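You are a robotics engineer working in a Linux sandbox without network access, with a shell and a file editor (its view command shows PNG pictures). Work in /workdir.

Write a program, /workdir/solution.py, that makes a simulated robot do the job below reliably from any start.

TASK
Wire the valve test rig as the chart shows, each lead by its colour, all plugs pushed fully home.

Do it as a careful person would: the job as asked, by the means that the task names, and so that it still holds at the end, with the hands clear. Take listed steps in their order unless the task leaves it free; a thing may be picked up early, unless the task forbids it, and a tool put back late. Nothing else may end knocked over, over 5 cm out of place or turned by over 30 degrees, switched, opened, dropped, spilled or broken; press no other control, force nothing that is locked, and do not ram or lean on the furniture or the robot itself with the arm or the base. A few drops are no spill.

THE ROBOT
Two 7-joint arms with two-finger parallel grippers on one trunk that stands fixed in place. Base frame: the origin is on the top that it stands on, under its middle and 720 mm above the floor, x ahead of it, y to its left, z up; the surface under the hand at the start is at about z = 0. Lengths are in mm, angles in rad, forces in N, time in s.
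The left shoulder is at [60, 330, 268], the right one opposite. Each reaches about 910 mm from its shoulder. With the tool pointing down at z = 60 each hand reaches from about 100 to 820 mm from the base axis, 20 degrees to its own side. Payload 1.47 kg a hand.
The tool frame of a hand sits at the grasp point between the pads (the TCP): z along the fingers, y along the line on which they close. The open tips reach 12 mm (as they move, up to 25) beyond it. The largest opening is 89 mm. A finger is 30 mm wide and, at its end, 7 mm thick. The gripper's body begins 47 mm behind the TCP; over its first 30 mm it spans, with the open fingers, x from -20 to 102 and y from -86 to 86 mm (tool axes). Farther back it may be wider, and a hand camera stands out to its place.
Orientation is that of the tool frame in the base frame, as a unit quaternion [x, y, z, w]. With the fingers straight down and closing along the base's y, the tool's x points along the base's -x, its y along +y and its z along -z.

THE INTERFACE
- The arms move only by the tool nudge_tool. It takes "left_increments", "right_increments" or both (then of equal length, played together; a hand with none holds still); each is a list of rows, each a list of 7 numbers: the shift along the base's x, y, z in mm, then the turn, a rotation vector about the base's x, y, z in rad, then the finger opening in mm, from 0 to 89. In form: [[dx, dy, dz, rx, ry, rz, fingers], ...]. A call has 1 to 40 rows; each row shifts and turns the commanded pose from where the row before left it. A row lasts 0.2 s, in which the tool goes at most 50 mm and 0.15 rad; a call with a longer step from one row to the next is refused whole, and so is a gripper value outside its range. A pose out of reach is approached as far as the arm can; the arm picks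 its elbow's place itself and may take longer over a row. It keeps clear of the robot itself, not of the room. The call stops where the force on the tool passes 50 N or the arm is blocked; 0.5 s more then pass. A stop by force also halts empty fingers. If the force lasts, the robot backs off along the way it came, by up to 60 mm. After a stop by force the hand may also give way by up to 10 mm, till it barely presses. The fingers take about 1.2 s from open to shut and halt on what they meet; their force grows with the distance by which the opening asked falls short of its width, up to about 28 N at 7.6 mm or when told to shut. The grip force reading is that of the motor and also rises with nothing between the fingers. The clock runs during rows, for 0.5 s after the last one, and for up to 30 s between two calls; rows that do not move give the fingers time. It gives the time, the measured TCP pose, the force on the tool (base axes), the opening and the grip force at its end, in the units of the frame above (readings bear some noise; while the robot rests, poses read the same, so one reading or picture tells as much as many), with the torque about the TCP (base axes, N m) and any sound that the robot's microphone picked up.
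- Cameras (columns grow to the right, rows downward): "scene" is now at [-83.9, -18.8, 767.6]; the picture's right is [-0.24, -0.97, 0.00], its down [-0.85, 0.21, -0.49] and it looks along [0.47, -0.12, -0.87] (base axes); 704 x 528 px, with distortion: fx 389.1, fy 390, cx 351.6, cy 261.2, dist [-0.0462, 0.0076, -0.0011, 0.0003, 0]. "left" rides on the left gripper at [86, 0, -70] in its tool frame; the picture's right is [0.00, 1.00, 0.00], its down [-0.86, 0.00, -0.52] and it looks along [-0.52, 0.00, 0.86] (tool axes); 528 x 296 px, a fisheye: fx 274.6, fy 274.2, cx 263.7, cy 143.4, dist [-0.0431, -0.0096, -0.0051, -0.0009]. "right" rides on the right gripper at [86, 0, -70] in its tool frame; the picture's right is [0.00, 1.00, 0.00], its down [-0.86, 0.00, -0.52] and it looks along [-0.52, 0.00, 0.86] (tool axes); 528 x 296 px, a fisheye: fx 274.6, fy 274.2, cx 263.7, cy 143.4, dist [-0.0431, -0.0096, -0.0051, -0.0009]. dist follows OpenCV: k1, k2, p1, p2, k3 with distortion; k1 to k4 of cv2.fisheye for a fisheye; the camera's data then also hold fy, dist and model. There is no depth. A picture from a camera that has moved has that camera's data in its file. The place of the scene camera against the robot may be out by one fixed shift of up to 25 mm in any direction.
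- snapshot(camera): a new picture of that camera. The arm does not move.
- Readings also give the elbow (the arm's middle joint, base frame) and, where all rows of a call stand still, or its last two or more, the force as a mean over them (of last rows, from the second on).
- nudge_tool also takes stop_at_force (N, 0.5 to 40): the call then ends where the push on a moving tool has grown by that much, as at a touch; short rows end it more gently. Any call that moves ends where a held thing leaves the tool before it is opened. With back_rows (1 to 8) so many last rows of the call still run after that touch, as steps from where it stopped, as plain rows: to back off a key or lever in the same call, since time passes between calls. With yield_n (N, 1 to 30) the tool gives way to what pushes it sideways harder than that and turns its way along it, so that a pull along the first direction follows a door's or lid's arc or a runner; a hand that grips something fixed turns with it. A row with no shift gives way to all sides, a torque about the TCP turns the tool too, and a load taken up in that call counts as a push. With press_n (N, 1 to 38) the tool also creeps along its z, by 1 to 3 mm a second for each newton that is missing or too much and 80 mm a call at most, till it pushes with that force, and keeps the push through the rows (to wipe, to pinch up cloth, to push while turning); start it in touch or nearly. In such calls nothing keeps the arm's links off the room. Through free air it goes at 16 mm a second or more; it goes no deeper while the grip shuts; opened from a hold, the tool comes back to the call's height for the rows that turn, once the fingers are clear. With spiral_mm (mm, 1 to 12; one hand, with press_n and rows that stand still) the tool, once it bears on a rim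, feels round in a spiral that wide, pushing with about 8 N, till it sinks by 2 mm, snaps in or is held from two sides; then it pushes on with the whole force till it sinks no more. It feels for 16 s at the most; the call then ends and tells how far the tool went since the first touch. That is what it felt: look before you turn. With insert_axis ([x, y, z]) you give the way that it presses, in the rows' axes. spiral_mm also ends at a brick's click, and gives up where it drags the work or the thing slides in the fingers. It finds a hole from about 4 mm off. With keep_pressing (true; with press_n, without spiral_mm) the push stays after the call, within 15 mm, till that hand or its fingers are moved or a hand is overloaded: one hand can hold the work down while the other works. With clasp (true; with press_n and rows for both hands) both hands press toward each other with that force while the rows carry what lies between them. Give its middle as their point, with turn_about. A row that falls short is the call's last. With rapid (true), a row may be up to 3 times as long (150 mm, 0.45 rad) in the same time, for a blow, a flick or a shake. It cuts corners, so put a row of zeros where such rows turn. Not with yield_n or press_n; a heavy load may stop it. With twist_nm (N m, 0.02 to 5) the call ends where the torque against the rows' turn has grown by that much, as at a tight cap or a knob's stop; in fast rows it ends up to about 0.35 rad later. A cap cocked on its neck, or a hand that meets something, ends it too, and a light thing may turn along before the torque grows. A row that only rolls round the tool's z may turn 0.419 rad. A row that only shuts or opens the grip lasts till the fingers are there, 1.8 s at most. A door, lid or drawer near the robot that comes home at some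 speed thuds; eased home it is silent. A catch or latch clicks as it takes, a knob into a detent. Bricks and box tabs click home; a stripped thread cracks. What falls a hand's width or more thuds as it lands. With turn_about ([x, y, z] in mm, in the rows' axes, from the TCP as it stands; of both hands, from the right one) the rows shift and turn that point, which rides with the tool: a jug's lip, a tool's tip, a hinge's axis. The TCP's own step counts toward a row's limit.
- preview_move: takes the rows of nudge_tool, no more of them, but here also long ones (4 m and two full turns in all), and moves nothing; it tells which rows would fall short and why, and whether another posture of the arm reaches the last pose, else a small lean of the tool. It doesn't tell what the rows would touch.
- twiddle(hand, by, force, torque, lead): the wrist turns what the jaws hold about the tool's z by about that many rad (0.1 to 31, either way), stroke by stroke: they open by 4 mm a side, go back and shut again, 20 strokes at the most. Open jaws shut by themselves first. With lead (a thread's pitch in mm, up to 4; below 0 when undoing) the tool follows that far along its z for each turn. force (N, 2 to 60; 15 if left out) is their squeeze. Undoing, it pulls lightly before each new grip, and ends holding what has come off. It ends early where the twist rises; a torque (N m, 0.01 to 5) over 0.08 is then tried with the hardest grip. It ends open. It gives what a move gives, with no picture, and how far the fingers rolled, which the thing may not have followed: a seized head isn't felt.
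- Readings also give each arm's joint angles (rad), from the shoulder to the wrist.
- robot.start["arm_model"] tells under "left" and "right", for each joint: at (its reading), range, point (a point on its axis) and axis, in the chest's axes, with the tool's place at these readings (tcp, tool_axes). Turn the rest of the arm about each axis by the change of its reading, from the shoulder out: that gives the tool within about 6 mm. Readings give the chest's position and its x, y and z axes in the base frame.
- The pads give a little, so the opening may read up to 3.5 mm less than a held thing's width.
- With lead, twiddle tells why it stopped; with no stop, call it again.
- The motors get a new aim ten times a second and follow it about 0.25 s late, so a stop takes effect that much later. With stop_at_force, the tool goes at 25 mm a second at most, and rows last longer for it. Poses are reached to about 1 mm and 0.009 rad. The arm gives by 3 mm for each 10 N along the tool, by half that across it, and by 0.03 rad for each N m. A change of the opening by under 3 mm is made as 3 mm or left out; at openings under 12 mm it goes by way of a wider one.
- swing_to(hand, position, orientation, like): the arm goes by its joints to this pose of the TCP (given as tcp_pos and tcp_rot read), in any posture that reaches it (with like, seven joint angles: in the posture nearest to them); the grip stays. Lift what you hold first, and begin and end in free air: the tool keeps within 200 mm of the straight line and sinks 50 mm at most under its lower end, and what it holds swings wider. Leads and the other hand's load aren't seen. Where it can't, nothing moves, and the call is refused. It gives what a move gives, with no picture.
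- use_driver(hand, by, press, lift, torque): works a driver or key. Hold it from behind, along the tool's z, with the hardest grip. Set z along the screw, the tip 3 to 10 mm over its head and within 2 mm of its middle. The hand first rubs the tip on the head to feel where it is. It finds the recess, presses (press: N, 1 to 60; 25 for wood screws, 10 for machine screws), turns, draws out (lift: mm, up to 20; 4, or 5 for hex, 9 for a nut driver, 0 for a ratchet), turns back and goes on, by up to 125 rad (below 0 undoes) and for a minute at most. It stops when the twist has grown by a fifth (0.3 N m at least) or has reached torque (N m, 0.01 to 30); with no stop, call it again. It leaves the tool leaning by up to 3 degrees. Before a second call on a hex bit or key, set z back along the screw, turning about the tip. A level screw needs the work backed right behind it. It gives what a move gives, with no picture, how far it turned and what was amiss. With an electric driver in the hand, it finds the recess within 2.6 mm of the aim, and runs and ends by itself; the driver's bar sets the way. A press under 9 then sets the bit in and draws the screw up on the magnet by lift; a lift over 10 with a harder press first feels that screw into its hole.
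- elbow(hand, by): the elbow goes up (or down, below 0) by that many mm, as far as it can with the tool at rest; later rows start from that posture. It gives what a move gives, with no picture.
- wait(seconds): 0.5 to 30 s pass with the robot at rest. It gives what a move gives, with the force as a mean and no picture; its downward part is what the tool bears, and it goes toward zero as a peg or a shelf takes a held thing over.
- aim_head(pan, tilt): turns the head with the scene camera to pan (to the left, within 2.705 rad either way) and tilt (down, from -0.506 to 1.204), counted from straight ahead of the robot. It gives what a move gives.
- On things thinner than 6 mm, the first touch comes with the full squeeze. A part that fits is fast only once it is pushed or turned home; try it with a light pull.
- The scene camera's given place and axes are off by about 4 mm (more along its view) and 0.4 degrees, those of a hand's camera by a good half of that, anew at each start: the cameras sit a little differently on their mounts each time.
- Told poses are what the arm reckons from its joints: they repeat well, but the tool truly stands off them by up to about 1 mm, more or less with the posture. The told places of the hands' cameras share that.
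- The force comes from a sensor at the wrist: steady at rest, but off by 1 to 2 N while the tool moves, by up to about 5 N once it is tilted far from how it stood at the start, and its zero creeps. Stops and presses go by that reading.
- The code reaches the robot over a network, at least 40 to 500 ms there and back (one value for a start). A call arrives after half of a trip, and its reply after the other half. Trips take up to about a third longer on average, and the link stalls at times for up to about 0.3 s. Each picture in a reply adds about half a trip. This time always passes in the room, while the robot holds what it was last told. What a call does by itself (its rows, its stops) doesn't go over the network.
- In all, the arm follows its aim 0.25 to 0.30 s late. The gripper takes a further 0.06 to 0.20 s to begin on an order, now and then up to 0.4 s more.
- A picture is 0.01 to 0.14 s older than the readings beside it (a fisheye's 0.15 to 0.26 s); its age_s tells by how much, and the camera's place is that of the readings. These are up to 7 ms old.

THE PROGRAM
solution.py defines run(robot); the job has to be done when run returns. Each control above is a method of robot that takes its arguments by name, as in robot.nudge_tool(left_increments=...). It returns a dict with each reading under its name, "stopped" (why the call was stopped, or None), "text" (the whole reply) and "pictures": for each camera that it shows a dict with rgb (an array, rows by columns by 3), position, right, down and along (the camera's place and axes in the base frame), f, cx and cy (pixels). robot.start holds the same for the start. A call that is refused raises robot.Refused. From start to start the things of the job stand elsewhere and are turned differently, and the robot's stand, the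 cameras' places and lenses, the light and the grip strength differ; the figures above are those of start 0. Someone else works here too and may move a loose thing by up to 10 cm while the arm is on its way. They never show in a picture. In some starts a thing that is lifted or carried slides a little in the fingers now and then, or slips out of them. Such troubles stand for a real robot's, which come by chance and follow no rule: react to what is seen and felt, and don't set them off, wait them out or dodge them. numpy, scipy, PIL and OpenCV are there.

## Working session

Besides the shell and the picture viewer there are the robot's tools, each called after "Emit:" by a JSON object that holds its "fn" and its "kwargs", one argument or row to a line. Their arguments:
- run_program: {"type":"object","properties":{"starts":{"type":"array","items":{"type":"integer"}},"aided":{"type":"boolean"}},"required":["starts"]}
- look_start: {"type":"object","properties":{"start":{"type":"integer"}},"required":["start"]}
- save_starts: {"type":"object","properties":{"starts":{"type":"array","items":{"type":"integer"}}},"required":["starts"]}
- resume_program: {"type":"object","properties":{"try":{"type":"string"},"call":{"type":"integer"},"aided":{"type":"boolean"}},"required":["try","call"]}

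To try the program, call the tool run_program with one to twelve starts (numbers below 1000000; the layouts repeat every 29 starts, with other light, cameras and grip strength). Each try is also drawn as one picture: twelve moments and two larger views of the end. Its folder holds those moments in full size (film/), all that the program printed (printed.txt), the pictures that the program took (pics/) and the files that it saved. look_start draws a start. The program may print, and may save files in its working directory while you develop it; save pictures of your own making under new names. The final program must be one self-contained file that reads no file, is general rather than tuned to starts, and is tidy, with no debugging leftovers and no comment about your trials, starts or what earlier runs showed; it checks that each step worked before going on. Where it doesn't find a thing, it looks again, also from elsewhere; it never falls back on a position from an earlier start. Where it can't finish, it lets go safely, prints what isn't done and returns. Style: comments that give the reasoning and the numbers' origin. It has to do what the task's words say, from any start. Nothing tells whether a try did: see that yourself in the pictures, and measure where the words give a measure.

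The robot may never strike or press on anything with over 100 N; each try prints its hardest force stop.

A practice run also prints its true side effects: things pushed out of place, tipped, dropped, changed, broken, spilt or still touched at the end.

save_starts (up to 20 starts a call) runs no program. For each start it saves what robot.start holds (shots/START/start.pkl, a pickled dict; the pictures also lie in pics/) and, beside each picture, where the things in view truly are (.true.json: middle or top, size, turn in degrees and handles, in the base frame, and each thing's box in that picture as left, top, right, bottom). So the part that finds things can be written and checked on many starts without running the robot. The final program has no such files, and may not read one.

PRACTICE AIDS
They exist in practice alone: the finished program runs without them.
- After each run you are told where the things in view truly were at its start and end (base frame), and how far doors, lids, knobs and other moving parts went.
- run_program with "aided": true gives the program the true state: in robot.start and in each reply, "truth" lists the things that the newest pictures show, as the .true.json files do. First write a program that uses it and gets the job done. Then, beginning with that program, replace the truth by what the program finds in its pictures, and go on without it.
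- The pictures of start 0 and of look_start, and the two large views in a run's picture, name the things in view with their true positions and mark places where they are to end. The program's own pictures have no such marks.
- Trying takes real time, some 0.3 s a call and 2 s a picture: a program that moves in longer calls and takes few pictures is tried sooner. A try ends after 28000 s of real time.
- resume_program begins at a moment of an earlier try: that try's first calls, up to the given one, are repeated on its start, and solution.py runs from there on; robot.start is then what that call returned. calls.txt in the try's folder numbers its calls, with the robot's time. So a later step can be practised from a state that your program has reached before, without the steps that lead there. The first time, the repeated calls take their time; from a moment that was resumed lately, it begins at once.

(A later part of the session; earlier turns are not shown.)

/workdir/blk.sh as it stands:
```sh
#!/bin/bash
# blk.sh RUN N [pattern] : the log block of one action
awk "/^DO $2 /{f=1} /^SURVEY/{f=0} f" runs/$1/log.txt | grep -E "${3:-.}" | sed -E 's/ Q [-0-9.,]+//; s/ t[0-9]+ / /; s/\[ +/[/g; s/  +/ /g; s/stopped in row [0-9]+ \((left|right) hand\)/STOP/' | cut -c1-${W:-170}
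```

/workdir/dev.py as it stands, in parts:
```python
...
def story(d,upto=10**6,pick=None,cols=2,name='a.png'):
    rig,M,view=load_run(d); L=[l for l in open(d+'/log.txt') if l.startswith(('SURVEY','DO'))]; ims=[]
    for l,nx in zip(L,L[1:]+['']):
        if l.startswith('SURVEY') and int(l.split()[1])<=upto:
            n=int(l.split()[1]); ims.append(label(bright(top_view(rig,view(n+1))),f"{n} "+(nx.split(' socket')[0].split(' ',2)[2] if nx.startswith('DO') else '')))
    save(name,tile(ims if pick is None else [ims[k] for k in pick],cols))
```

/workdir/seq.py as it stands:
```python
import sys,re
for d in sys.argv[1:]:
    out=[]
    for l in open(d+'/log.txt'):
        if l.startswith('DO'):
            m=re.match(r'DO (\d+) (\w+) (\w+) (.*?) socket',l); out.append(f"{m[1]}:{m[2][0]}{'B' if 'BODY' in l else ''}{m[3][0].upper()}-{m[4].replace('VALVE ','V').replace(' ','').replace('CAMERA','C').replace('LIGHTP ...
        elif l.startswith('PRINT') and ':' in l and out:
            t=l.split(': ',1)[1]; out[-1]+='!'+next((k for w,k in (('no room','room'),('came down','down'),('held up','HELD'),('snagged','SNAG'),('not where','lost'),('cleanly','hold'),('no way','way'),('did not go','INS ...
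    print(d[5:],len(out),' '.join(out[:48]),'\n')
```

Emit:
{"fn": "run_program", "kwargs": {
  "starts": [155,156,157,159]
}}

```text
start 155: the program ran to its end; ended at 2235 s after 1420 calls; force stops 0; side effects: none; picture: runs/031_start155/film.png
truly, at the start (base frame, mm): black lead middle [271.0, -510.0, 3.0]; black plug middle [233.0, -326.0, 8.0], turned 21.0 degrees; black plug middle [308.0, -695.0, 8.0], turned 54.0 degrees; black lead middle [151.0, 98.0, 3.0]; black plug middle [145.0, -90.0, 8.0], turned 163.0 degrees; black plug middle [154.0, 287.0, 8.0], turned 170.0 degrees; red lead middle [287.0, 99.0, 3.0]; red plug middle [286.0, -79.0, 7.0], turned 174.0 degrees; red plug middle [286.0, 278.0, 7.0], turned 165.0 degrees; red lead middle [176.0, -381.0, 4.0]; red plug middle [221.0, -208.0, 7.0], turned 165.0 degrees; red plug middle [136.0, -554.0, 7.0], turned -14.0 degrees; teal lead middle [205.0, 64.0, 3.0]; teal plug middle [215.0, -117.0, 7.0], turned 21.0 degrees; teal plug middle [193.0, 244.0, 7.0], turned 178.0 degrees; yellow lead middle [173.0, -378.0, 3.0]
truly, at the end (base frame, mm): black lead middle [222.0, -347.0, 22.0]; black plug middle [319.0, -256.0, 40.0], turned 85.0 degrees; black plug middle [319.0, -416.0, 40.0], turned -92.0 degrees; black lead middle [227.0, -59.0, 22.0]; black plug middle [319.0, -165.0, 40.0], turned -92.0 degrees; black plug middle [319.0, 39.0, 40.0], turned -89.0 degrees; red lead middle [213.0, -48.0, 30.0]; red plug middle [309.0, -75.0, 40.0], turned 90.0 degrees; red plug middle [309.0, -5.0, 40.0], turned 90.0 degrees; red lead middle [221.0, -306.0, 28.0]; red plug middle [309.0, -211.0, 40.0], turned -89.0 degrees; red plug middle [309.0, -370.0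, 40.0], turned -89.0 degrees; teal lead middle [239.0, 5.0, 26.0]; teal plug middle [311.0, -120.0, 40.0], turned 104.0 degrees; teal plug middle [311.0, 127.0, 40.0], turned -87.0 degrees; yellow lead middle [228.0, -405.0, 29.0]
HEAT A: the fingers did not take hold cleanly
HEAT A: a finger came down on something
HEAT B: a finger came down on something
HEAT B: a finger came down on something
HEAT A: a finger came down on something
All twelve plugs are home.

start 156: the program ran to its end; ended at 1053 s after 879 calls; force stops 0; side effects: none; picture: runs/031_start156/film.png
truly, at the start (base frame, mm): black lead middle [241.0, -225.0, 8.0]; black plug middle [288.0, -42.0, 8.0], turned 169.0 degrees; black plug middle [190.0, -405.0, 8.0], turned -16.0 degrees; black lead middle [345.0, 333.0, 3.0]; black plug middle [342.0, 144.0, 8.0], turned 164.0 degrees; black plug middle [346.0, 521.0, 8.0], turned 171.0 degrees; red lead middle [384.0, 261.0, 3.0]; red plug middle [390.0, 83.0, 7.0], turned 177.0 degrees; red plug middle [375.0, 439.0, 7.0], turned 167.0 degrees; red lead middle [274.0, -116.0, 3.0]; red plug middle [336.0, 51.0, 7.0], turned 113.0 degrees; red plug middle [210.0, -283.0, 7.0], turned -18.0 degrees; teal lead middle [277.0, 262.0, 3.0]; teal plug middle [268.0, 82.0, 7.0], turned 15.0 degrees; teal plug middle [284.0, 442.0, 7.0], turned 172.0 degrees; yellow lead middle [397.0, -276.0, 3.0]
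truly, at the end (base frame, mm): black lead middle [319.0, -142.0, 29.0]; black plug middle [419.0, -55.0, 40.0], turned 89.0 degrees; black plug middle [419.0, -215.0, 40.0], turned -91.0 degrees; black lead middle [330.0, 147.0, 21.0]; black plug middle [419.0, 35.0, 40.0], turned -99.0 degrees; black plug middle [419.0, 240.0, 40.0], turned -89.0 degrees; red lead middle [325.0, 173.0, 22.0]; red plug middle [409.0, 125.0, 40.0], turned 90.0 degrees; red plug middle [409.0, 195.0, 40.0], turned 90.0 degrees; red lead middle [318.0, -98.0, 30.0]; red plug middle [409.0, -10.0, 40.0], turned 80.0 degrees; red plug middle [409.0, -170.0, 40.0], turned -91.0 degrees; teal lead middle [337.0, 203.0, 35.0]; teal plug middle [411.0, 80.0, 40.0], turned -91.0 degrees; teal plug middle [411.0, 327.0, 40.0], turned -89.0 degrees; yellow lead middle [329.0, -212.0, 24.0]
CAMERA TRIGGER: no room for the fingers
All twelve plugs are home.

start 157: the program ran to its end; ended at 1144 s after 911 calls; force stops 0; side effects: none; picture: runs/031_start157/film.png
truly, at the start (base frame, mm): black lead middle [313.0, -375.0, 3.0]; black plug middle [318.0, -187.0, 8.0], turned 8.0 degrees; black plug middle [306.0, -563.0, 8.0], turned 41.0 degrees; black lead middle [134.0, 34.0, 3.0]; black plug middle [143.0, -154.0, 8.0], turned 166.0 degrees; black plug middle [123.0, 222.0, 8.0], turned 175.0 degrees; red lead middle [401.0, 140.0, 3.0]; red plug middle [383.0, -37.0, 7.0], turned 169.0 degrees; red plug middle [416.0, 318.0, 7.0], turned 160.0 degrees; red lead middle [188.0, -257.0, 3.0]; red plug middle [222.0, -82.0, 7.0], turned 44.0 degrees; red plug middle [152.0, -431.0, 7.0], turned 29.0 degrees; teal lead middle [300.0, 136.0, 3.0]; teal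 plug middle [316.0, -44.0, 7.0], turned 23.0 degrees; teal plug middle [283.0, 315.0, 7.0], turned 180.0 degrees; yellow lead middle [269.0, -297.0, 3.0]
truly, at the end (base frame, mm): black lead middle [326.0, -304.0, 24.0]; black plug middle [419.0, -205.0, 40.0], turned 83.0 degrees; black plug middle [419.0, -365.0, 40.0], turned -92.0 degrees; black lead middle [326.0, -8.0, 35.0]; black plug middle [419.0, -115.0, 40.0], turned -106.0 degrees; black plug middle [419.0, 90.0, 40.0], turned -89.0 degrees; red lead middle [315.0, 25.0, 22.0]; red plug middle [409.0, -25.0, 40.0], turned -94.0 degrees; red plug middle [409.0, 45.0, 40.0], turned -89.0 degrees; red lead middle [319.0, -248.0, 25.0]; red plug middle [409.0, -161.0, 40.0], turned 86.0 degrees; red plug middle [409.0, -320.0, 40.0], turned -89.0 degrees; teal lead middle [339.0, 54.0, 27.0]; teal plug middle [411.0, -70.0, 40.0], turned 121.0 degrees; teal plug middle [411.0, 177.0, 40.0], turned -88.0 degrees; yellow lead middle [332.0, -344.0, 24.0]
HEAT A: the lead snagged
VALVE B HEAT: a finger came down on something
VALVE B HEAT: the right arm was held up
VALVE B HEAT: the right arm was held up
All twelve plugs are home.

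start 159: the program ran to its end; ended at 1182 s after 887 calls; force stops 0; side effects: none; picture: runs/031_start159/film.png
truly, at the start (base frame, mm): black lead middle [233.0, -380.0, 3.0]; black plug middle [187.0, -198.0, 8.0], turned 24.0 degrees; black plug middle [278.0, -563.0, 8.0], turned 55.0 degrees; black lead middle [217.0, 136.0, 3.0]; black plug middle [204.0, -52.0, 8.0], turned 160.0 degrees; black plug middle [228.0, 324.0, 8.0], turned 168.0 degrees; red lead middle [312.0, -6.0, 3.0]; red plug middle [283.0, -182.0, 7.0], turned 168.0 degrees; red plug middle [339.0, 170.0, 7.0], turned 153.0 degrees; red lead middle [261.0, -243.0, 3.0]; red plug middle [258.0, -64.0, 7.0], turned 38.0 degrees; red plug middle [262.0, -421.0, 7.0], turned 24.0 degrees; teal lead middle [359.0, 95.0, 3.0]; teal plug middle [329.0, -84.0, 7.0], turned 10.0 degrees; teal plug middle [386.0, 273.0, 7.0], turned 165.0 degrees; yellow lead middle [345.0, -411.0, 3.0]
truly, at the end (base frame, mm): black lead middle [319.0, -294.0, 25.0]; black plug middle [419.0, -205.0, 40.0], turned -88.0 degrees; black plug middle [419.0, -365.0, 40.0], turned -90.0 degrees; black lead middle [325.0, -8.0, 32.0]; black plug middle [419.0, -115.0, 40.0], turned -92.0 degrees; black plug middle [419.0, 90.0, 40.0], turned -88.0 degrees; red lead middle [319.0, 31.0, 23.0]; red plug middle [408.0, -26.0, 39.0], turned 103.0 degrees; red plug middle [409.0, 45.0, 40.0], turned 88.0 degrees; red lead middle [318.0, -234.0, 33.0]; red plug middle [409.0, -160.0, 39.0], turned -97.0 degrees; red plug middle [409.0, -320.0, 40.0], turned 87.0 degrees; teal lead middle [345.0, 58.0, 20.0]; teal plug middle [410.0, -70.0, 40.0], turned -96.0 degrees; teal plug middle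 [411.0, 177.0, 40.0], turned -82.0 degrees; yellow lead middle [327.0, -357.0, 24.0]
VALVE A HEAT: a finger came down on something
VALVE B HEAT: no room for the fingers
All twelve plugs are home.
```

```bash
cd /workdir && python3 seq.py runs/031_start* && grep -c INSPECT runs/031_start*/log.txt && grep "INSPECT.*False" runs/031_start*/log.txt; grep -c " comb" runs/031_start*/log.txt
```

```text
031_start155 28 53:tBL-HEATA!hold 80:tL-HEATA!down 103:tL-HEATA 134:cR-DRIVEB 213:tBL-HEATB 249:cR-LIGHT 305:cR-DRIVEA 382:tL-HEATB!down 409:tL-HEATB!down 435:tBR-TRIGGER 473:cR-TRIGGER 564:tR-VBHEAT 600:cL-VAHEAT 656:tBR-VBHEAT 694:cR-VBHEAT 756:cR-VBDRIVE 823:tBR-CTRIGGER 858:cR-CTRIGGER 913:cL-LP 959:cL-VADRIVE 1021:cR-HEATA!down 1054:tL-HEATA 1087:cR-HEATA 1144:tBL-HEATB 1178:tBR-HEATB 1216:tBL-HEATB 1250:tR-HEATB 1285:cR-HEATB 

031_start156 17 39:tBL-TRIGGER 68:tL-HEATA 100:cL-TRIGGER 149:tR-CTRIGGER!room 167:tR-CTRIGGER 196:cL-DRIVEB 260:cL-HEATB 308:cR-DRIVEA 367:cR-HEATA 419:cR-LIGHT 467:cL-VAHEAT 519:tL-VBHEAT 551:cL-VBHEAT 606:cL-VADRIVE 660:cR-VBDRIVE 738:cL-LP 790:cR-CTRIGGER 

031_start157 19 40:tBL-HEATA!SNAG 73:tBL-HEATA 104:cL-TRIGGER 159:cL-DRIVEB 223:cL-HEATB 270:cR-HEATA 320:tL-VAHEAT 351:cR-LIGHT 400:cR-DRIVEA 459:cL-VAHEAT 510:tBR-VBHEAT!down 532:tR-VBHEAT!HELD 543:tR-VBHEAT!HELD 553:cL-VADRIVE 613:cR-VBDRIVE 673:cL-LP 720:cR-CTRIGGER 773:tR-VBHEAT 809:cR-VBHEAT 

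031_start159 17 39:cR-HEATA 97:cR-LIGHT 150:tBL-LP 184:cR-DRIVEA 243:cL-TRIGGER 300:cL-HEATB 353:cL-DRIVEB 411:cL-VAHEAT!down 434:tL-VAHEAT 472:cL-VAHEAT 527:cR-VBHEAT!room 542:tL-VBHEAT 575:cL-VBHEAT 629:cL-VADRIVE 688:cR-VBDRIVE 748:cL-LP 795:cR-CTRIGGER 

runs/031_start155/log.txt:12
runs/031_start156/log.txt:12
runs/031_start157/log.txt:12
runs/031_start159/log.txt:12
runs/031_start155/log.txt:13
runs/031_start156/log.txt:7
runs/031_start157/log.txt:5
runs/031_start159/log.txt:6
```

View /workdir/runs/031_start159/film.png

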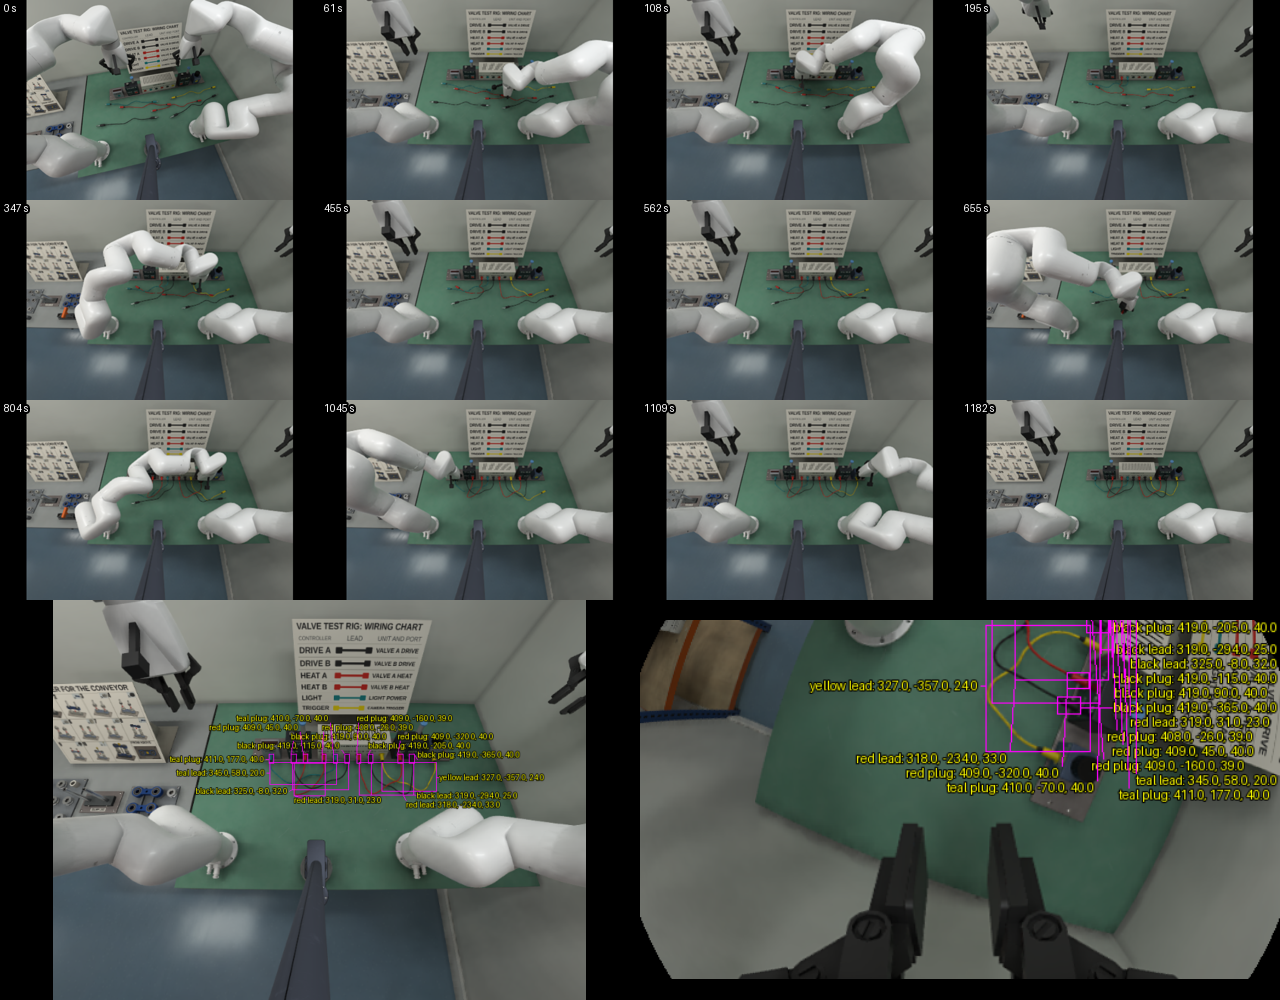

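```bash
cd /workdir && W=200 ./blk.sh 031_start159 39 "push|insert|shove" ; echo; W=200 ./blk.sh 031_start159 300 "push|insert|shove"; echo; W=200 ./blk.sh 031_start159 97 "push|insert|shove"
```

```text
74 insert<connect r nudge [1.7 0.4 -35. ] -> [376.3 -25.4 60.5] [0.5 0.2 -10.2] F [-0.1 0.2 0.2] M [-1 2 0] op 14.1 g 27.6 gap 114 q4 2.46 q7 -1.99 
75 insert<connect r nudge stop [8.4 -0.2 0.1] -> [384.3 -25.5 60.7] [-0.2 0.1 -10.1] F [0. 0.2 -0.1] M [-3 2 -1] op 14.1 g 27.8 gap 109 q4 2.44 q7 -2.00 
76 insert<connect r nudge [2.9 -0.1 -0.1] -> [387.2 -25.8 60. ] [0.3 -0.3 -10. ] F [0.1 0.4 0. ] M [-5 4 -2] op 14.1 g 27.7 gap 106 q4 2.42 q7 -2.00 
77 push<insert r nudge [5. 0. 0.] -> [391.7 -25.7 60.2] [0.6 0.2 -9.9] F [-2.2 0.1 1.1] M [-5 8 -2] op 14.1 g 27.7 gap 104 q4 2.42 q7 -2.02 
78 push<insert r nudge [2.7 -0.1 0.3] -> [392.4 -25.4 60.2] [0.1 0.1 -9.8] F [-5.4 0. 2.3] M [-6 8 -3] op 14.1 g 27.6 gap 103 q4 2.41 q7 -2.02 
79 push<insert r nudge [2.7 -0.1 0.7] -> [393.8 -25.5 60.6] [0.2 0.1 -9.6] F [-7.7 0.6 2.9] M [-3 14 0] op 14.1 g 28.2 gap 102 q4 2.40 q7 -2.03 
80 push<insert r nudge [2.7 0.1 0.9] -> [394.5 -25.4 60.4] [0.4 -0.5 -9.9] F [-11. 0.6 1.7] M [-5 19 -1] op 14.1 g 27.8 gap 101 q4 2.40 q7 -2.02 
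81 push<insert r nudge [2.7 0.1 0.5] -> [397.4 -25.2 60.4] [-0. -0.1 -9.8] F [-10.3 -0.1 0. ] M [-4 25 -2] op 14.1 g 27.6 gap 99 q4 2.39 q7 -2.02 
82 push<insert r nudge [2.7 -0.1 0. ] -> [399.3 -25.4 60.4] [0.1 -0.1 -9.8] F [-11.6 -0.7 1.2] M [-4 28 -1] op 14.1 g 28.1 gap 98 q4 2.39 q7 -2.02 HEARD snap 
83 push<insert r nudge [2.7 -0.3 0.4] -> [399.3 -25.5 60.5] [0.2 -0.1 -9.6] F [-16.6 -0.1 3.2] M [-5 35 -2] op 14.1 g 27.8 gap 98 q4 2.39 q7 -2.03 
84 push<insert r nudge [2.7 -0.1 1. ] -> [399.3 -25.6 60.5] [0.3 -0. -9.6] F [-21.4 -0.6 3.4] M [-4 48 -7] op 14.1 g 28.5 gap 99 q4 2.39 q7 -2.03 
85 push<insert r nudge [-11.8 0.8 -3.2] -> [399.2 -25.6 60.3] [0.2 -0. -9.9] F [-0.6 0.3 -0.6] M [-1 16 0] op 14.1 g 28.0 gap 99 q4 2.39 q7 -2.02 
86 insert<connect r nudge [0. 0. 0.] -> [399.2 -25.6 60.3] [0.2 -0. -9.9] F [0.2 0.2 -0.1] M [-3 4 -1] op 23.5 g 0.1 gap 99 q4 2.39 q7 -2.02 

327 insert<connect l nudge [1.4 0.4 -34.4] -> [375.5 -160.4 59.8] [0.2 -0. -10.1] F [0.5 0.1 0.5] M [0 8 -1] op 14.1 g 28.0 gap 111 q4 1.83 q7 -1.74 
328 insert<connect l nudge stop [9.1 -0.3 -0.3] -> [385.6 -160.4 59.3] [0.3 -0. -10. ] F [0.5 0. 0.5] M [1 8 0] op 14.1 g 27.3 gap 113 q4 1.81 q7 -1.76 
329 insert<connect l nudge [1.5 -0.3 0.2] -> [386.8 -160.7 58.8] [-0.3 0. -10.1] F [0.6 0. 0.4] M [1 9 0] op 14.1 g 28.5 gap 114 q4 1.80 q7 -1.77 
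330 push<insert l nudge [5. 0. 0.] -> [391.7 -160.7 59.6] [-0.2 0. -10.1] F [-0.4 1.5 1.7] M [2 8 4] op 14.1 g 27.8 gap 110 q4 1.79 q7 -1.79 
331 push<insert l nudge [2.7 0.5 0.4] -> [392.4 -160.9 59.3] [0.4 0.1 -10. ] F [-1.8 1.1 1.4] M [1 11 3] op 14.1 g 27.7 gap 111 q4 1.79 q7 -1.79 
332 push<insert l nudge [2.7 0.3 0.3] -> [393.9 -161. 59.5] [0. 0.3 -9.5] F [-5.1 2. 1.8] M [1 13 6] op 14.1 g 27.8 gap 112 q4 1.78 q7 -1.80 
333 push<insert l nudge [2.7 0.6 0.4] -> [394.4 -160.8 59.5] [-0.1 -0.1 -9.5] F [-7.3 1.6 1.9] M [5 18 4] op 14.1 g 27.9 gap 113 q4 1.78 q7 -1.81 
334 push<insert l nudge [2.7 0.5 0.4] -> [395. -160.8 59.8] [0.1 0.1 -10. ] F [-9.2 2.2 2.2] M [5 21 6] op 14.1 g 28.0 gap 111 q4 1.78 q7 -1.80 
335 push<insert l nudge [2.7 0.7 0.5] -> [395.5 -160.7 59.9] [-0.1 0.1 -9.8] F [-11.9 1.7 1.9] M [3 28 4] op 14.1 g 28.3 gap 112 q4 1.78 q7 -1.80 
336 push<insert l nudge [2.7 0.5 0.4] -> [396. -160.4 59.5] [-0.2 -0.2 -9.8] F [-14.1 0.9 1.8] M [5 31 3] op 14.1 g 28.4 gap 113 q4 1.78 q7 -1.81 
337 push<insert l nudge [2.7 0.3 0.4] -> [396.5 -160.7 59.6] [0.1 -0. -9.5] F [-16.5 1.2 1.4] M [3 37 3] op 14.1 g 27.9 gap 113 q4 1.78 q7 -1.81 
338 push<insert l nudge [2.7 0.4 0.3] -> [401. -160.7 59.8] [0. 0.2 -9.6] F [-15.1 0.6 0.7] M [0 49 3] op 14.1 g 27.9 gap 114 q4 1.76 q7 -1.81 HEARD snap 
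339 push<insert l nudge [2.7 0.2 0.1] -> [401. -160.8 59.8] [0.4 0.1 -9.6] F [-18.6 2.4 2.2] M [5 49 4] op 14.1 g 27.4 gap 114 q4 1.77 q7 -1.81 
340 push<insert l nudge [2.7 0.7 0.5] -> [400.9 -160.6 59.7] [-0. -0.1 -9.9] F [-22.4 3.3 3.2] M [5 59 8] op 14.1 g 28.2 gap 114 q4 1.77 q7 -1.81 
341 push<insert l nudge [-17.9 -4.6 -3. ] -> [401. -160.5 59.8] [-0.2 -0.1 -9.8] F [0.5 -0.9 -1.6] M [1 16 -2] op 14.1 g 27.5 gap 114 q4 1.77 q7 -1.81 
342 insert<connect l nudge [0. 0. 0.] -> [400.5 -160.8 60.5] [-0.2 -0.1 -10.3] F [0.7 0. 0.7] M [0 11 -1] op 23.5 g 0.0 gap 113 q4 1.78 q7 -1.81 

120 insert<connect r nudge [1.4 0. -34.9] -> [370.8 -71.1 59.7] [-0. 0. -10.] F [0.1 -0.2 -0.3] M [-3 3 0] op 14.1 g 28.2 gap 137 q4 2.59 q7 -2.15 
121 insert<connect r nudge stop [8.7 0.5 0.6] -> [379.5 -69.8 60.7] [0.1 -0. -10. ] F [0.3 -0.2 -0.6] M [-1 5 0] op 14.1 g 27.9 gap 131 q4 2.57 q7 -2.17 
122 insert<connect r nudge [2.5 -0.8 -0.4] -> [381.9 -71.2 60.5] [0.5 -0. -10. ] F [0.1 -0.5 -0.6] M [3 1 1] op 14.1 g 27.8 gap 131 q4 2.56 q7 -2.19 
123 push<insert r nudge [5. 0. 0.] -> [387.4 -71.2 60.3] [-0. 0. -10.] F [0.3 -0.2 -0.4] M [-1 7 1] op 14.1 g 28.1 gap 127 q4 2.55 q7 -2.19 
124 push<insert r nudge [2.7 0.1 0.1] -> [388.8 -71.3 60. ] [0.1 -0.1 -9.9] F [-1.7 0.2 -0.8] M [-1 6 2] op 14.1 g 27.8 gap 126 q4 2.54 q7 -2.20 
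125 push<insert r nudge [2.7 0.2 -0.1] -> [389.8 -70.4 58.5] [0.3 -0.1 -9.6] F [-4.9 0.7 -2.3] M [3 18 5] op 14.1 g 27.7 gap 123 q4 2.54 q7 -2.21 
126 push<insert r nudge [2.7 0.4 -0.5] -> [392.8 -70.5 57. ] [0.5 0.1 -10. ] F [-4.5 0.2 -2.7] M [-3 24 0] op 14.1 g 27.8 gap 123 q4 2.54 q7 -2.21 
127 push<insert r nudge [2.7 0.2 -0.6] -> [393.5 -70.4 57. ] [-0. -0.2 -10. ] F [-8.3 -0.4 -0.2] M [-3 20 -1] op 14.1 g 27.9 gap 121 q4 2.53 q7 -2.20 
128 push<insert r nudge [2.7 0. 0.1] -> [396.3 -70.5 57.4] [0.1 -0. -9.8] F [-8.5 -1.5 0.2] M [2 27 -1] op 14.1 g 28.2 gap 120 q4 2.52 q7 -2.22 
129 push<insert r nudge [2.7 -0.3 0.2] -> [396.4 -70.5 57.5] [0.2 -0. -9.6] F [-13.6 -0.3 1.8] M [2 35 -3] op 14.1 g 27.7 gap 120 q4 2.52 q7 -2.23 
130 push<insert r nudge [2.7 0.1 0.7] -> [396.5 -70.5 57.5] [0.3 -0.1 -9.5] F [-19.2 -1.8 2.4] M [-3 38 -2] op 14.1 g 28.4 gap 120 q4 2.52 q7 -2.23 
131 push<insert r nudge [2.7 -0.4 0.9] -> [396.9 -70.7 57.5] [0.3 -0.1 -9.5] F [-23.4 -0.5 2.3] M [0 47 0] op 14.1 g 27.9 gap 119 q4 2.52 q7 -2.23 
132 push<insert r nudge [2.7 0. 0.9] -> [397.2 -70.7 57.5] [0.4 -0.3 -9.4] F [-26.4 -0.5 2.5] M [3 69 -2] op 14.1 g 27.8 gap 118 q4 2.52 q7 -2.24 
133 push<insert r nudge [2.7 0. 0.9] -> [397.2 -70.8 57.5] [0.3 -0. -9.6] F [-30.6 -0.9 4.4] M [-1 75 4] op 14.1 g 28.0 gap 119 q4 2.52 q7 -2.23 
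134 push<insert r nudge [-1.8 -0.1 0.4] -> [397. -70.7 56.9] [0.2 -0.1 -12.2] F [-26.9 0.9 -0.7] M [5 74 10] op 14.1 g 27.7 gap 124 q4 2.54 q7 -2.12 
135 push<insert r nudge [-0.7 0.4 -1.1] -> [396.3 -70.7 56. ] [0.2 0.1 -15.1] F [-27.6 -1.8 2.4] M [-10 74 10] op 14.1 g 28.4 gap 129 q4 2.56 q7 -2.00 
136 push<insert r nudge [-1. -0.4 -0.2] -> [396. -70.7 55.3] [0.2 0.3 -17.5] F [-24.9 0.5 -1.5] M [-5 74 12] op 14.1 g 27.6 gap 134 q4 2.58 q7 -1.86 
137 push<insert r nudge [2.1 0.3 1.6] -> [402.4 -70.3 57. ] [0. 0.1 -14.1] F [-16.3 2.1 -5.7] M [17 52 10] op 14.1 g 27.8 gap 124 q4 2.54 q7 -2.06 HEARD snap 
138 push<insert r nudge [-10. 0.2 -6.7] -> [402.6 -70.5 57.3] [0.4 0.1 -13.6] F [-0.6 -0.6 -0.1] M [5 6 -7] op 14.1 g 27.8 gap 123 q4 2.54 q7 -2.09 
139 insert<connect r nudge [0. 0. 0.] -> [402.5 -70.4 57.3] [0.4 0.1 -13.6] F [-0.1 -0.1 -0.5] M [4 3 0] op 23.5 g 0.1 gap 123 q4 2.54 q7 -2.09 
```

```bash
cd /workdir && awk '/^DO 532 /{f=1} /^DO 553/{f=0} f' runs/031_start157/log.txt | cut -c1-330; W=200 ./blk.sh 031_start157 40 | tail -22
```

```text
DO 532 tow right VALVE B HEAT socket [ 422.6 -320.5   40. ] aim [0.9 0.5 0.1] [-212.  -186.2   26.3   64.8    5.7    0. ] [-139.9  -66.3   26.3   64.8    5.7    0. ]
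533 t662 hover<tow r nudge [0. 0. 0.] -> [ 279.8 -540.9  450.1] [-69.6  -0.   20. ] F [0.  0.4 0. ] M [-6 -2  1] op 16.7 g 0.1 gap 58 q4 1.59 q7 -2.30 Q 0.51,-0.52,-0.94,1.59,-0.15,2.09,-2.30  
534 t664 approach<hover r swing  -> [ 477.2 -382.7  539.1] [-105.3   29.2   56.3] F [ 0.   0.  -0.9] M [ 5 -3  2] op 16.7 g 0.0 gap 115 q4 1.87 q7 -1.87 Q 0.58,-0.58,-0.83,1.87,0.59,1.29,-1.87  
535 t666 approach<hover r swing  -> [ 564.5 -388.   570.4] [-147.9  -15.9   91.6] F [ 0.4  0.3 -0.4] M [-5 -3  0] op 16.7 g 0.2 gap 161 q4 2.13 q7 -1.51 Q -0.09,-0.42,-0.27,2.13,1.62,0.89,-1.51  
PRINT VALVE B HEAT: the right arm was held up
536 t668 park<let_go r swing  -> [ 495.5 -348.9  568.2] [-121.1   17.7   71.2] F [ 0.4  0.2 -0.2] M [-5  2  3] op 16.7 g 0.1 gap 141 q4 1.95 q7 -1.78 Q 0.12,-0.45,-0.50,1.95,1.03,1.29,-1.78  
537 t669 park<let_go r swing  -> [ 402.7 -410.4  500.2] [-87.   22.1  37.9] F [ 0.2  0.4 -0.3] M [-5  3  1] op 16.7 g 0.1 gap 113 q4 1.77 q7 -2.04 Q 0.33,-0.49,-0.72,1.77,0.44,1.69,-2.04  
538 t671 park<let_go r swing  -> [ 279.4 -541.4  449.6] [-69.5   0.1  20. ] F [ 0.   0.4 -0.2] M [-5 -1  1] op 16.7 g 0.1 gap 58 q4 1.60 q7 -2.30 Q 0.51,-0.52,-0.93,1.60,-0.16,2.09,-2.30  
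539 scene_view<survey snap scene
540 t672 survey<work l nudge [0. 0. 0.] -> [279.8 258.9 450. ] [ 7.9 -0.  20. ] F [0.5 0.6 0.3] M [-8  3  1] op 23.6 g 0.2 gap 235 q4 1.80 q7 -2.60 Q 0.63,-0.48,-0.29,1.80,0.04,2.11,-2.60  
541 survey<work snap left
542 t673 survey<work r nudge [0. 0. 0.] -> [ 279.6 -541.1  449.6] [-69.5   0.1  20. ] F [ 0.2  0.2 -0.3] M [0 4 2] op 16.7 g 0.1 gap 58 q4 1.60 q7 -2.30 Q 0.51,-0.52,-0.93,1.60,-0.16,2.09,-2.30  
543 survey<work snap right
SURVEY 538 VBHEAT:(-256,-257,-124|0.94) VADRIVE:(-271,251,127|0.77) VBDRIVE:(-121,-361,-83|0.78) LIGHTPOWER:(-154,352,89|0.86) CAMERATRIGGER:(-157,-332,-71|0.77)
DO 543 tow right VALVE B HEAT socket [ 422.6 -320.5   40. ] aim [0.9 0.5 0.1] [-212.  -186.2   26.3   64.8    5.7    0. ] [-139.9  -66.3   26.3   64.8    5.7    0. ]
544 t680 approach<hover r swing  -> [ 476.9 -383.7  537.5] [-105.4   29.2   56.3] F [ 0.5 -0.2  0.2] M [-6  6  8] op 16.7 g 0.0 gap 114 q4 1.88 q7 -1.88 Q 0.58,-0.58,-0.83,1.88,0.59,1.29,-1.88  
545 t682 approach<hover r swing  -> [ 564.3 -388.5  569.2] [-148.2  -16.2   91.5] F [ 0.2  0.  -0.6] M [-4 -5  0] op 16.7 g 0.2 gap 161 q4 2.14 q7 -1.51 Q -0.08,-0.43,-0.27,2.14,1.62,0.88,-1.51  
PRINT VALVE B HEAT: the right arm was held up
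546 t684 park<let_go r swing  -> [ 495.8 -349.5  568.4] [-121.7   17.8   71.3] F [ 0.   0.6 -0.4] M [-4 -1  0] op 16.7 g 0.1 gap 142 q4 1.96 q7 -1.77 Q 0.12,-0.46,-0.49,1.96,1.03,1.27,-1.77  
547 t685 park<let_go r swing  -> [ 403.1 -410.3  499.8] [-87.1  22.1  37.5] F [ 0.   0.1 -0.2] M [-3  0  0] op 16.7 g 0.1 gap 114 q4 1.78 q7 -2.03 Q 0.31,-0.49,-0.71,1.78,0.43,1.68,-2.03  
548 t687 park<let_go r swing  -> [ 279.4 -541.4  450. ] [-69.5   0.3  20.2] F [ 0.   0.1 -0.3] M [-1  1  1] op 16.7 g 0.0 gap 56 q4 1.59 q7 -2.30 Q 0.52,-0.52,-0.94,1.59,-0.15,2.09,-2.30  
549 scene_view<survey snap scene
550 t688 survey<work l nudge [0. 0. 0.] -> [279.8 259.  450. ] [ 7.9 -0.  20. ] F [0.3 0.5 0.3] M [-7  1  0] op 23.6 g 0.1 gap 235 q4 1.80 q7 -2.60 Q 0.63,-0.48,-0.29,1.80,0.04,2.11,-2.60  
551 survey<work snap left
552 t689 survey<work r nudge [0. 0. 0.] -> [ 279.5 -541.3  450.1] [-69.6  -0.   20. ] F [-0.1 -0.2  0.1] M [ 2 -2  0] op 16.7 g 0.0 gap 57 q4 1.59 q7 -2.30 Q 0.52,-0.52,-0.94,1.59,-0.16,2.09,-2.30  
553 survey<work snap right
SURVEY 548 VADRIVE:(-271,251,129|0.74) VBDRIVE:(-121,-361,-81|0.78) LIGHTPOWER:(-154,352,88|0.87) CAMERATRIGGER:(-157,-332,-71|0.81) VBHEAT:(-256,-257,-125|0.92)
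53 take<tow l nudge [0. 0. 0.] -> [381.6 -35.6 30.2] [46.3 -0. -32.2] F [-1. 0.8 2.4] M [6 -27 -7] op 13.7 g 28.5 gap 112 q4 2.00 q7 -0.67 
54 lift<tow l nudge stop [0. 0. 25.] -> [381.2 -34.2 53.2] [46.3 0. -32.1] F [-1.6 0.3 -0.9] M [2 -21 -8] op 13.7 g 28.1 gap 113 q4 2.00 q7 -0.70 
55 travel<tow l swing -> [366.6 -52. 53. ] [46.3 0. -32.1] F [-1.7 0.6 -1. ] M [-1 -22 -9] op 13.7 g 27.2 gap 100 q4 1.97 q7 -0.70 
56 travel<tow l swing -> [349.3 -70.4 53.6] [46.5 -0. -32.1] F [-1.4 1. -0.9] M [4 -21 -6] op 13.7 g 27.9 gap 85 q4 1.93 q7 -0.69 
57 travel<tow l swing -> [337.6 -81. 51.4] [67.1 0.3 -33.1] F [-1.1 11.9 -1.8] M [22 -21 -7] op 13.7 g 28.0 gap 72 q4 1.70 q7 -0.50 
PRINT HEAT A: the lead snagged
58 let_go<work l swing -> [349.9 -70.6 54. ] [46.3 -0.1 -32.2] F [-1.2 1.1 -0.9] M [3 -19 -5] op 13.7 g 27.9 gap 85 q4 1.93 q7 -0.69 
59 let_go<work l swing -> [366.8 -52.2 53.8] [46.3 -0.1 -32.2] F [-1.6 0.1 -1.1] M [3 -23 -9] op 13.7 g 28.0 gap 100 q4 1.97 q7 -0.70 
60 let_go<work l swing -> [380.3 -33.8 52.3] [46.2 0.1 -32. ] F [-1.7 0.6 -0.6] M [-7 -21 -12] op 13.7 g 27.6 gap 114 q4 2.01 q7 -0.71 
61 touch_down<let_go l nudge stop [0. 0. -27.2] -> [380.8 -33.8 30.2] [46.4 0.2 -32. ] F [-1.6 0.6 -0.5] M [3 -24 -9] op 13.7 g 27.7 gap 112 q4 2.00 q7 -0.67 STOP: the force on the tool changed by as 
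62 let_go<work l nudge [0. 0. 0.] -> [380.8 -33.8 30.1] [46.4 0.2 -32. ] F [-1.6 0.1 -1.1] M [5 -25 -9] op 23.6 g 0.0 gap 112 q4 2.00 q7 -0.67 
63 let_go<work l nudge [0. 0. 25.] -> [380.8 -34.1 55. ] [46.3 0.1 -31.9] F [-1.6 0.2 -1.1] M [4 -24 -10] op 23.6 g 0.0 gap 114 q4 2.00 q7 -0.71 
64 park<let_go l swing -> [371.2 -33.6 103.5] [46.3 0.1 -31.9] F [-1.1 0.2 -0.8] M [4 -18 -7] op 23.6 g 0.0 gap 115 q4 2.01 q7 -0.75 
65 park<let_go l swing -> [341.9 -33.8 147. ] [46.3 0.1 -32. ] F [-1.8 0.2 -0.9] M [2 -26 -11] op 23.6 g 0.1 gap 91 q4 2.04 q7 -0.80 
66 park<let_go l swing -> [312.1 -34.7 190.8] [46.3 -0. -31.9] F [-1.1 0.2 -1.1] M [4 -19 -7] op 23.6 g 0.1 gap 79 q4 2.03 q7 -0.84 
67 park<let_go l swing -> [355.5 131.1 332.4] [39.3 20.5 -14.8] F [-1.7 0.8 -0.4] M [-6 -21 -10] op 23.6 g 0.0 gap 127 q4 1.92 q7 -1.72 
68 park<let_go l swing -> [279.3 259. 450. ] [7.9 -0. 19.9] F [0.3 0.5 0.5] M [-7 1 0] op 23.6 g 0.1 gap 236 q4 1.80 q7 -2.59 
69 scene_view<survey snap scene
70 survey<work l nudge [0. 0. 0.] -> [279.5 258.7 449.7] [7.9 0.2 20. ] F [0.2 0.4 0.3] M [-6 0 0] op 23.6 g 0.1 gap 236 q4 1.80 q7 -2.59 
71 survey<work snap left
72 survey<work r nudge [0. 0. 0.] -> [279.9 -540.9 450. ] [-69.3 0. 20.2] F [-0.1 0.2 -0.6] M [-1 0 2] op 23.6 g 0.0 gap 57 q4 1.59 q7 -2.30 
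73 survey<work snap right
```

```bash
cd /workdir && cat > t71.py <<'E'
from dev import *
story('runs/031_start155',pick=[0,1,2,3,4,5,7,8,9,11,20,21,22,23,24,25,26,27],cols=3)
E
python3 t71.py; grep -E "^(SURVEY|DO|PRINT)" runs/031_start155/log.txt | cut -c1-220 | sed -n '1,26p;44,70p'
```

```text
SURVEY 48 HEATA:(-39,109,-90|0.91) DRIVEB:(-89,-147,101|0.71) LIGHT:(-110,74,-86|0.71) TRIGGER:(-158,-10,82|0.80) DRIVEA:(-179,109,-94|0.82) HEATB:(-102,-20,72|0.93) VAHEAT:(-38,464,91|0.98) VADRIVE:(-170,463,91|0.83) VB
DO 53 tow left HEAT A socket [324.4 -76.5  40. ] aim [0. 0. 0.] [-41.1 116.5  29.1 -38.4  32.1   0. ] [-65.2 108.5  29.1 -37.   32.1   0. ] BODY
PRINT HEAT A: the fingers did not take hold cleanly
SURVEY 75 HEATA:(-37,111,-84|0.87) DRIVEB:(-89,-146,101|0.73) LIGHT:(-109,74,-87|0.75) TRIGGER:(-158,-9,82|0.80) DRIVEA:(-179,108,-91|0.76) HEATB:(-102,-20,72|0.93) VAHEAT:(-38,465,90|0.97) VADRIVE:(-170,465,90|0.84) VBD
DO 80 tow left HEAT A socket [324.4 -76.5  40. ] aim [0. 0. 0.] [-41.  156.7  29.1  49.7  32.1   0. ] [-143.   180.    29.1   89.8   32.1    0. ]
PRINT HEAT A: a finger came down on something
SURVEY 98 HEATA:(-37,110,-84|0.90) DRIVEB:(-89,-145,101|0.74) LIGHT:(-110,74,-87|0.73) TRIGGER:(-158,-9,84|0.80) DRIVEA:(-179,108,-91|0.79) HEATB:(-102,-20,72|0.93) VAHEAT:(-38,464,90|0.98) VADRIVE:(-170,464,88|0.85) VBD
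DO 103 tow left HEAT A socket [324.4 -76.5  40. ] aim [0. 0. 0.] [-41.  156.7  29.1  49.7  32.1   0. ] [-143.   148.    29.1   89.8   32.1    0. ]
SURVEY 129 DRIVEB:(-89,-146,102|0.75) LIGHT:(-110,74,-87|0.73) TRIGGER:(-158,-9,82|0.80) DRIVEA:(-179,108,-92|0.84) HEATB:(-102,-20,72|0.94) VAHEAT:(-39,438,69|0.96) VADRIVE:(-169,464,89|0.84) VBDRIVE:(-21,-497,-79|0.86)
DO 134 connect right DRIVE B socket [ 324.6 -256.5   40. ] aim [0. 0. 0.] [ -87.5 -155.    27.1  102.1   10.     0. ]
SURVEY 208 TRIGGER:(-158,-9,83|0.80) LIGHT:(-110,74,-87|0.74) HEATB:(-102,-20,72|0.93) DRIVEA:(-179,108,-92|0.83) VAHEAT:(-39,438,69|0.96) VBHEAT:(-190,-364,-104|0.90) VADRIVE:(-169,464,89|0.85) VBDRIVE:(-59,-353,-66|0.8
DO 213 tow left HEAT B socket [ 324.5 -211.5   40. ] aim [0. 0. 0.] [-103.2  -22.8   26.3  252.1    5.7    0. ] [-140.8   30.5   26.3  188.8    5.7    0. ] BODY
SURVEY 244 LIGHT:(-110,75,-87|0.74) HEATB:(-135,41,29|0.90) TRIGGER:(-159,-15,84|0.81) DRIVEA:(-178,109,-93|0.85) VAHEAT:(-39,438,70|0.96) VADRIVE:(-170,464,91|0.85) VBDRIVE:(-59,-354,-66|0.86) LIGHTPOWER:(-130,428,94|0.
DO 249 connect right LIGHT socket [ 324.4 -121.5   40. ] aim [ 1.   0.6 -0.1] [-110.1   84.2   27.1  -87.1   10.     0. ]
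SURVEY 300 DRIVEA:(-180,107,-94|0.65) HEATB:(-134,41,29|0.91) TRIGGER:(-159,-16,84|0.81) VAHEAT:(-59,443,65|0.95) VADRIVE:(-170,464,91|0.85) VBDRIVE:(-59,-353,-66|0.88) LIGHTPOWER:(-131,358,84|0.82) CAMERATRIGGER:(-141,-
DO 305 connect right DRIVE A socket [ 324.5 -166.5   40. ] aim [ 0.2  1.  -0.1] [-179.3  115.8   27.1  -93.6   10.     0. ]
SURVEY 377 HEATB:(-135,41,29|0.92) TRIGGER:(-159,-16,84|0.80) VBDRIVE:(-59,-354,-66|0.83) VAHEAT:(-61,447,56|0.96) LIGHTPOWER:(-132,357,83|0.72) CAMERATRIGGER:(-142,-369,-94|0.78) VBHEAT:(-184,-289,-92|0.93) VADRIVE:(-18
DO 382 tow left HEAT B socket [ 324.5 -211.5   40. ] aim [0. 0. 0.] [-171.4   14.5   26.3  225.6    5.7    0. ] [-211.4   22.5   26.3  225.6    5.7    0. ]
PRINT HEAT B: a finger came down on something
SURVEY 404 HEATB:(-134,42,30|0.91) TRIGGER:(-159,-15,85|0.81) VAHEAT:(-61,447,56|0.96) VBDRIVE:(-59,-353,-66|0.88) LIGHTPOWER:(-132,358,84|0.75) CAMERATRIGGER:(-142,-369,-94|0.78) VBHEAT:(-184,-289,-92|0.94) VADRIVE:(-18
DO 409 tow left HEAT B socket [ 324.5 -211.5   40. ] aim [0. 0. 0.] [-171.4   14.5   26.3  225.6    5.7    0. ] [-211.4   22.5   26.3  225.6    5.7    0. ]
PRINT HEAT B: a finger came down on something
SURVEY 430 TRIGGER:(-159,-15,85|0.81) VBDRIVE:(-59,-354,-66|0.86) VAHEAT:(-60,448,56|0.96) LIGHTPOWER:(-132,358,84|0.74) CAMERATRIGGER:(-142,-370,-94|0.79) VBHEAT:(-184,-289,-92|0.93) VADRIVE:(-187,292,91|0.72) HEATA:(-1
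DO 435 tow right TRIGGER socket [ 324.6 -301.5   40. ] aim [1.2 1.  0.1] [-159.1  -18.4   29.1  265.    32.1    0. ] [-199.    69.7   29.1  265.    32.1    0. ] BODY
SURVEY 468 TRIGGER:(-197,75,88|0.79) VBHEAT:(-184,-289,-94|0.93) VBDRIVE:(-60,-354,-66|0.86) VAHEAT:(-60,448,56|0.96) LIGHTPOWER:(-132,358,84|0.73) CAMERATRIGGER:(-152,-281,-82|0.80) VADRIVE:(-187,292,91|0.72) HEATA:(-16
DO 473 connect right TRIGGER socket [ 324.6 -301.5   40. ] aim [1.2 1.  0.1] [-197.4   66.1   27.1   87.9   10.     0. ]
DO 959 connect left VALVE A DRIVE socket [324.3  38.5  40. ] aim [0.3 0.3 0.1] [-188.5  273.5   27.1   89.3   10.     0. ]
SURVEY 1016 HEATA:(-120,128,-36|0.83) HEATB:(-132,6,60|0.92)
DO 1021 connect right HEAT A socket [324.4 -76.5  40. ] aim [ 0.3  1.2 -0.2] [-127.6  133.2   27.1  -35.7   10.     0. ]
PRINT HEAT A: a finger came down on something
SURVEY 1049 HEATA:(-120,128,-35|0.83) HEATB:(-132,6,60|0.92)
DO 1054 tow left HEAT A socket [324.4 -76.5  40. ] aim [ 0.6  0.3 -0. ] [-174.4  162.8   26.3  137.8    5.7    0. ] [-198.5   90.8   26.3  137.8    5.7    0. ]
SURVEY 1082 HEATA:(-149,49,-36|0.88) HEATB:(-132,6,60|0.92)
DO 1087 connect right HEAT A socket [324.4 -76.5  40. ] aim [ 0.3  1.2 -0.2] [-156.    54.5   27.1  -35.7   10.     0. ]
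SURVEY 1139 HEATB:(-132,6,60|0.92)
DO 1144 tow left HEAT B socket [ 324.5 -211.5   40. ] aim [ 0.6  0.3 -0. ] [-132.9    4.3   26.3  240.     5.7    0. ] [-126.3  -19.3   26.3  263.8    5.7    0. ] BODY
SURVEY 1173 HEATB:(-124,-16,68|0.94)
DO 1178 tow right HEAT B socket [ 324.5 -211.5   40. ] aim [ 0.8  1.1 -0.2] [-125.3  -18.2   26.3  247.9    5.7    0. ] [-147.2    3.3   26.3  191.7    5.7    0. ] BODY
SURVEY 1211 HEATB:(-143,5,49|0.91)
DO 1216 tow left HEAT B socket [ 324.5 -211.5   40. ] aim [ 0.6  0.3 -0. ] [-144.9    2.9   26.3  228.6    5.7    0. ] [-167.8    9.3   26.3  195.6    5.7    0. ] BODY
SURVEY 1245 HEATB:(-163,12,54|0.93)
DO 1250 tow right HEAT B socket [ 324.5 -211.5   40. ] aim [ 0.8  1.1 -0.2] [-186.   -24.1   29.1  251.1   32.1    0. ] [-193.    15.3   29.1  228.9   32.1    0. ]
SURVEY 1280 HEATB:(-172,50,70|0.92)
DO 1285 connect right HEAT B socket [ 324.5 -211.5   40. ] aim [ 0.8  1.1 -0.2] [-175.2   41.4   27.1   70.    10.     0. ]
SURVEY 1353
PRINT All twelve plugs are home.
```

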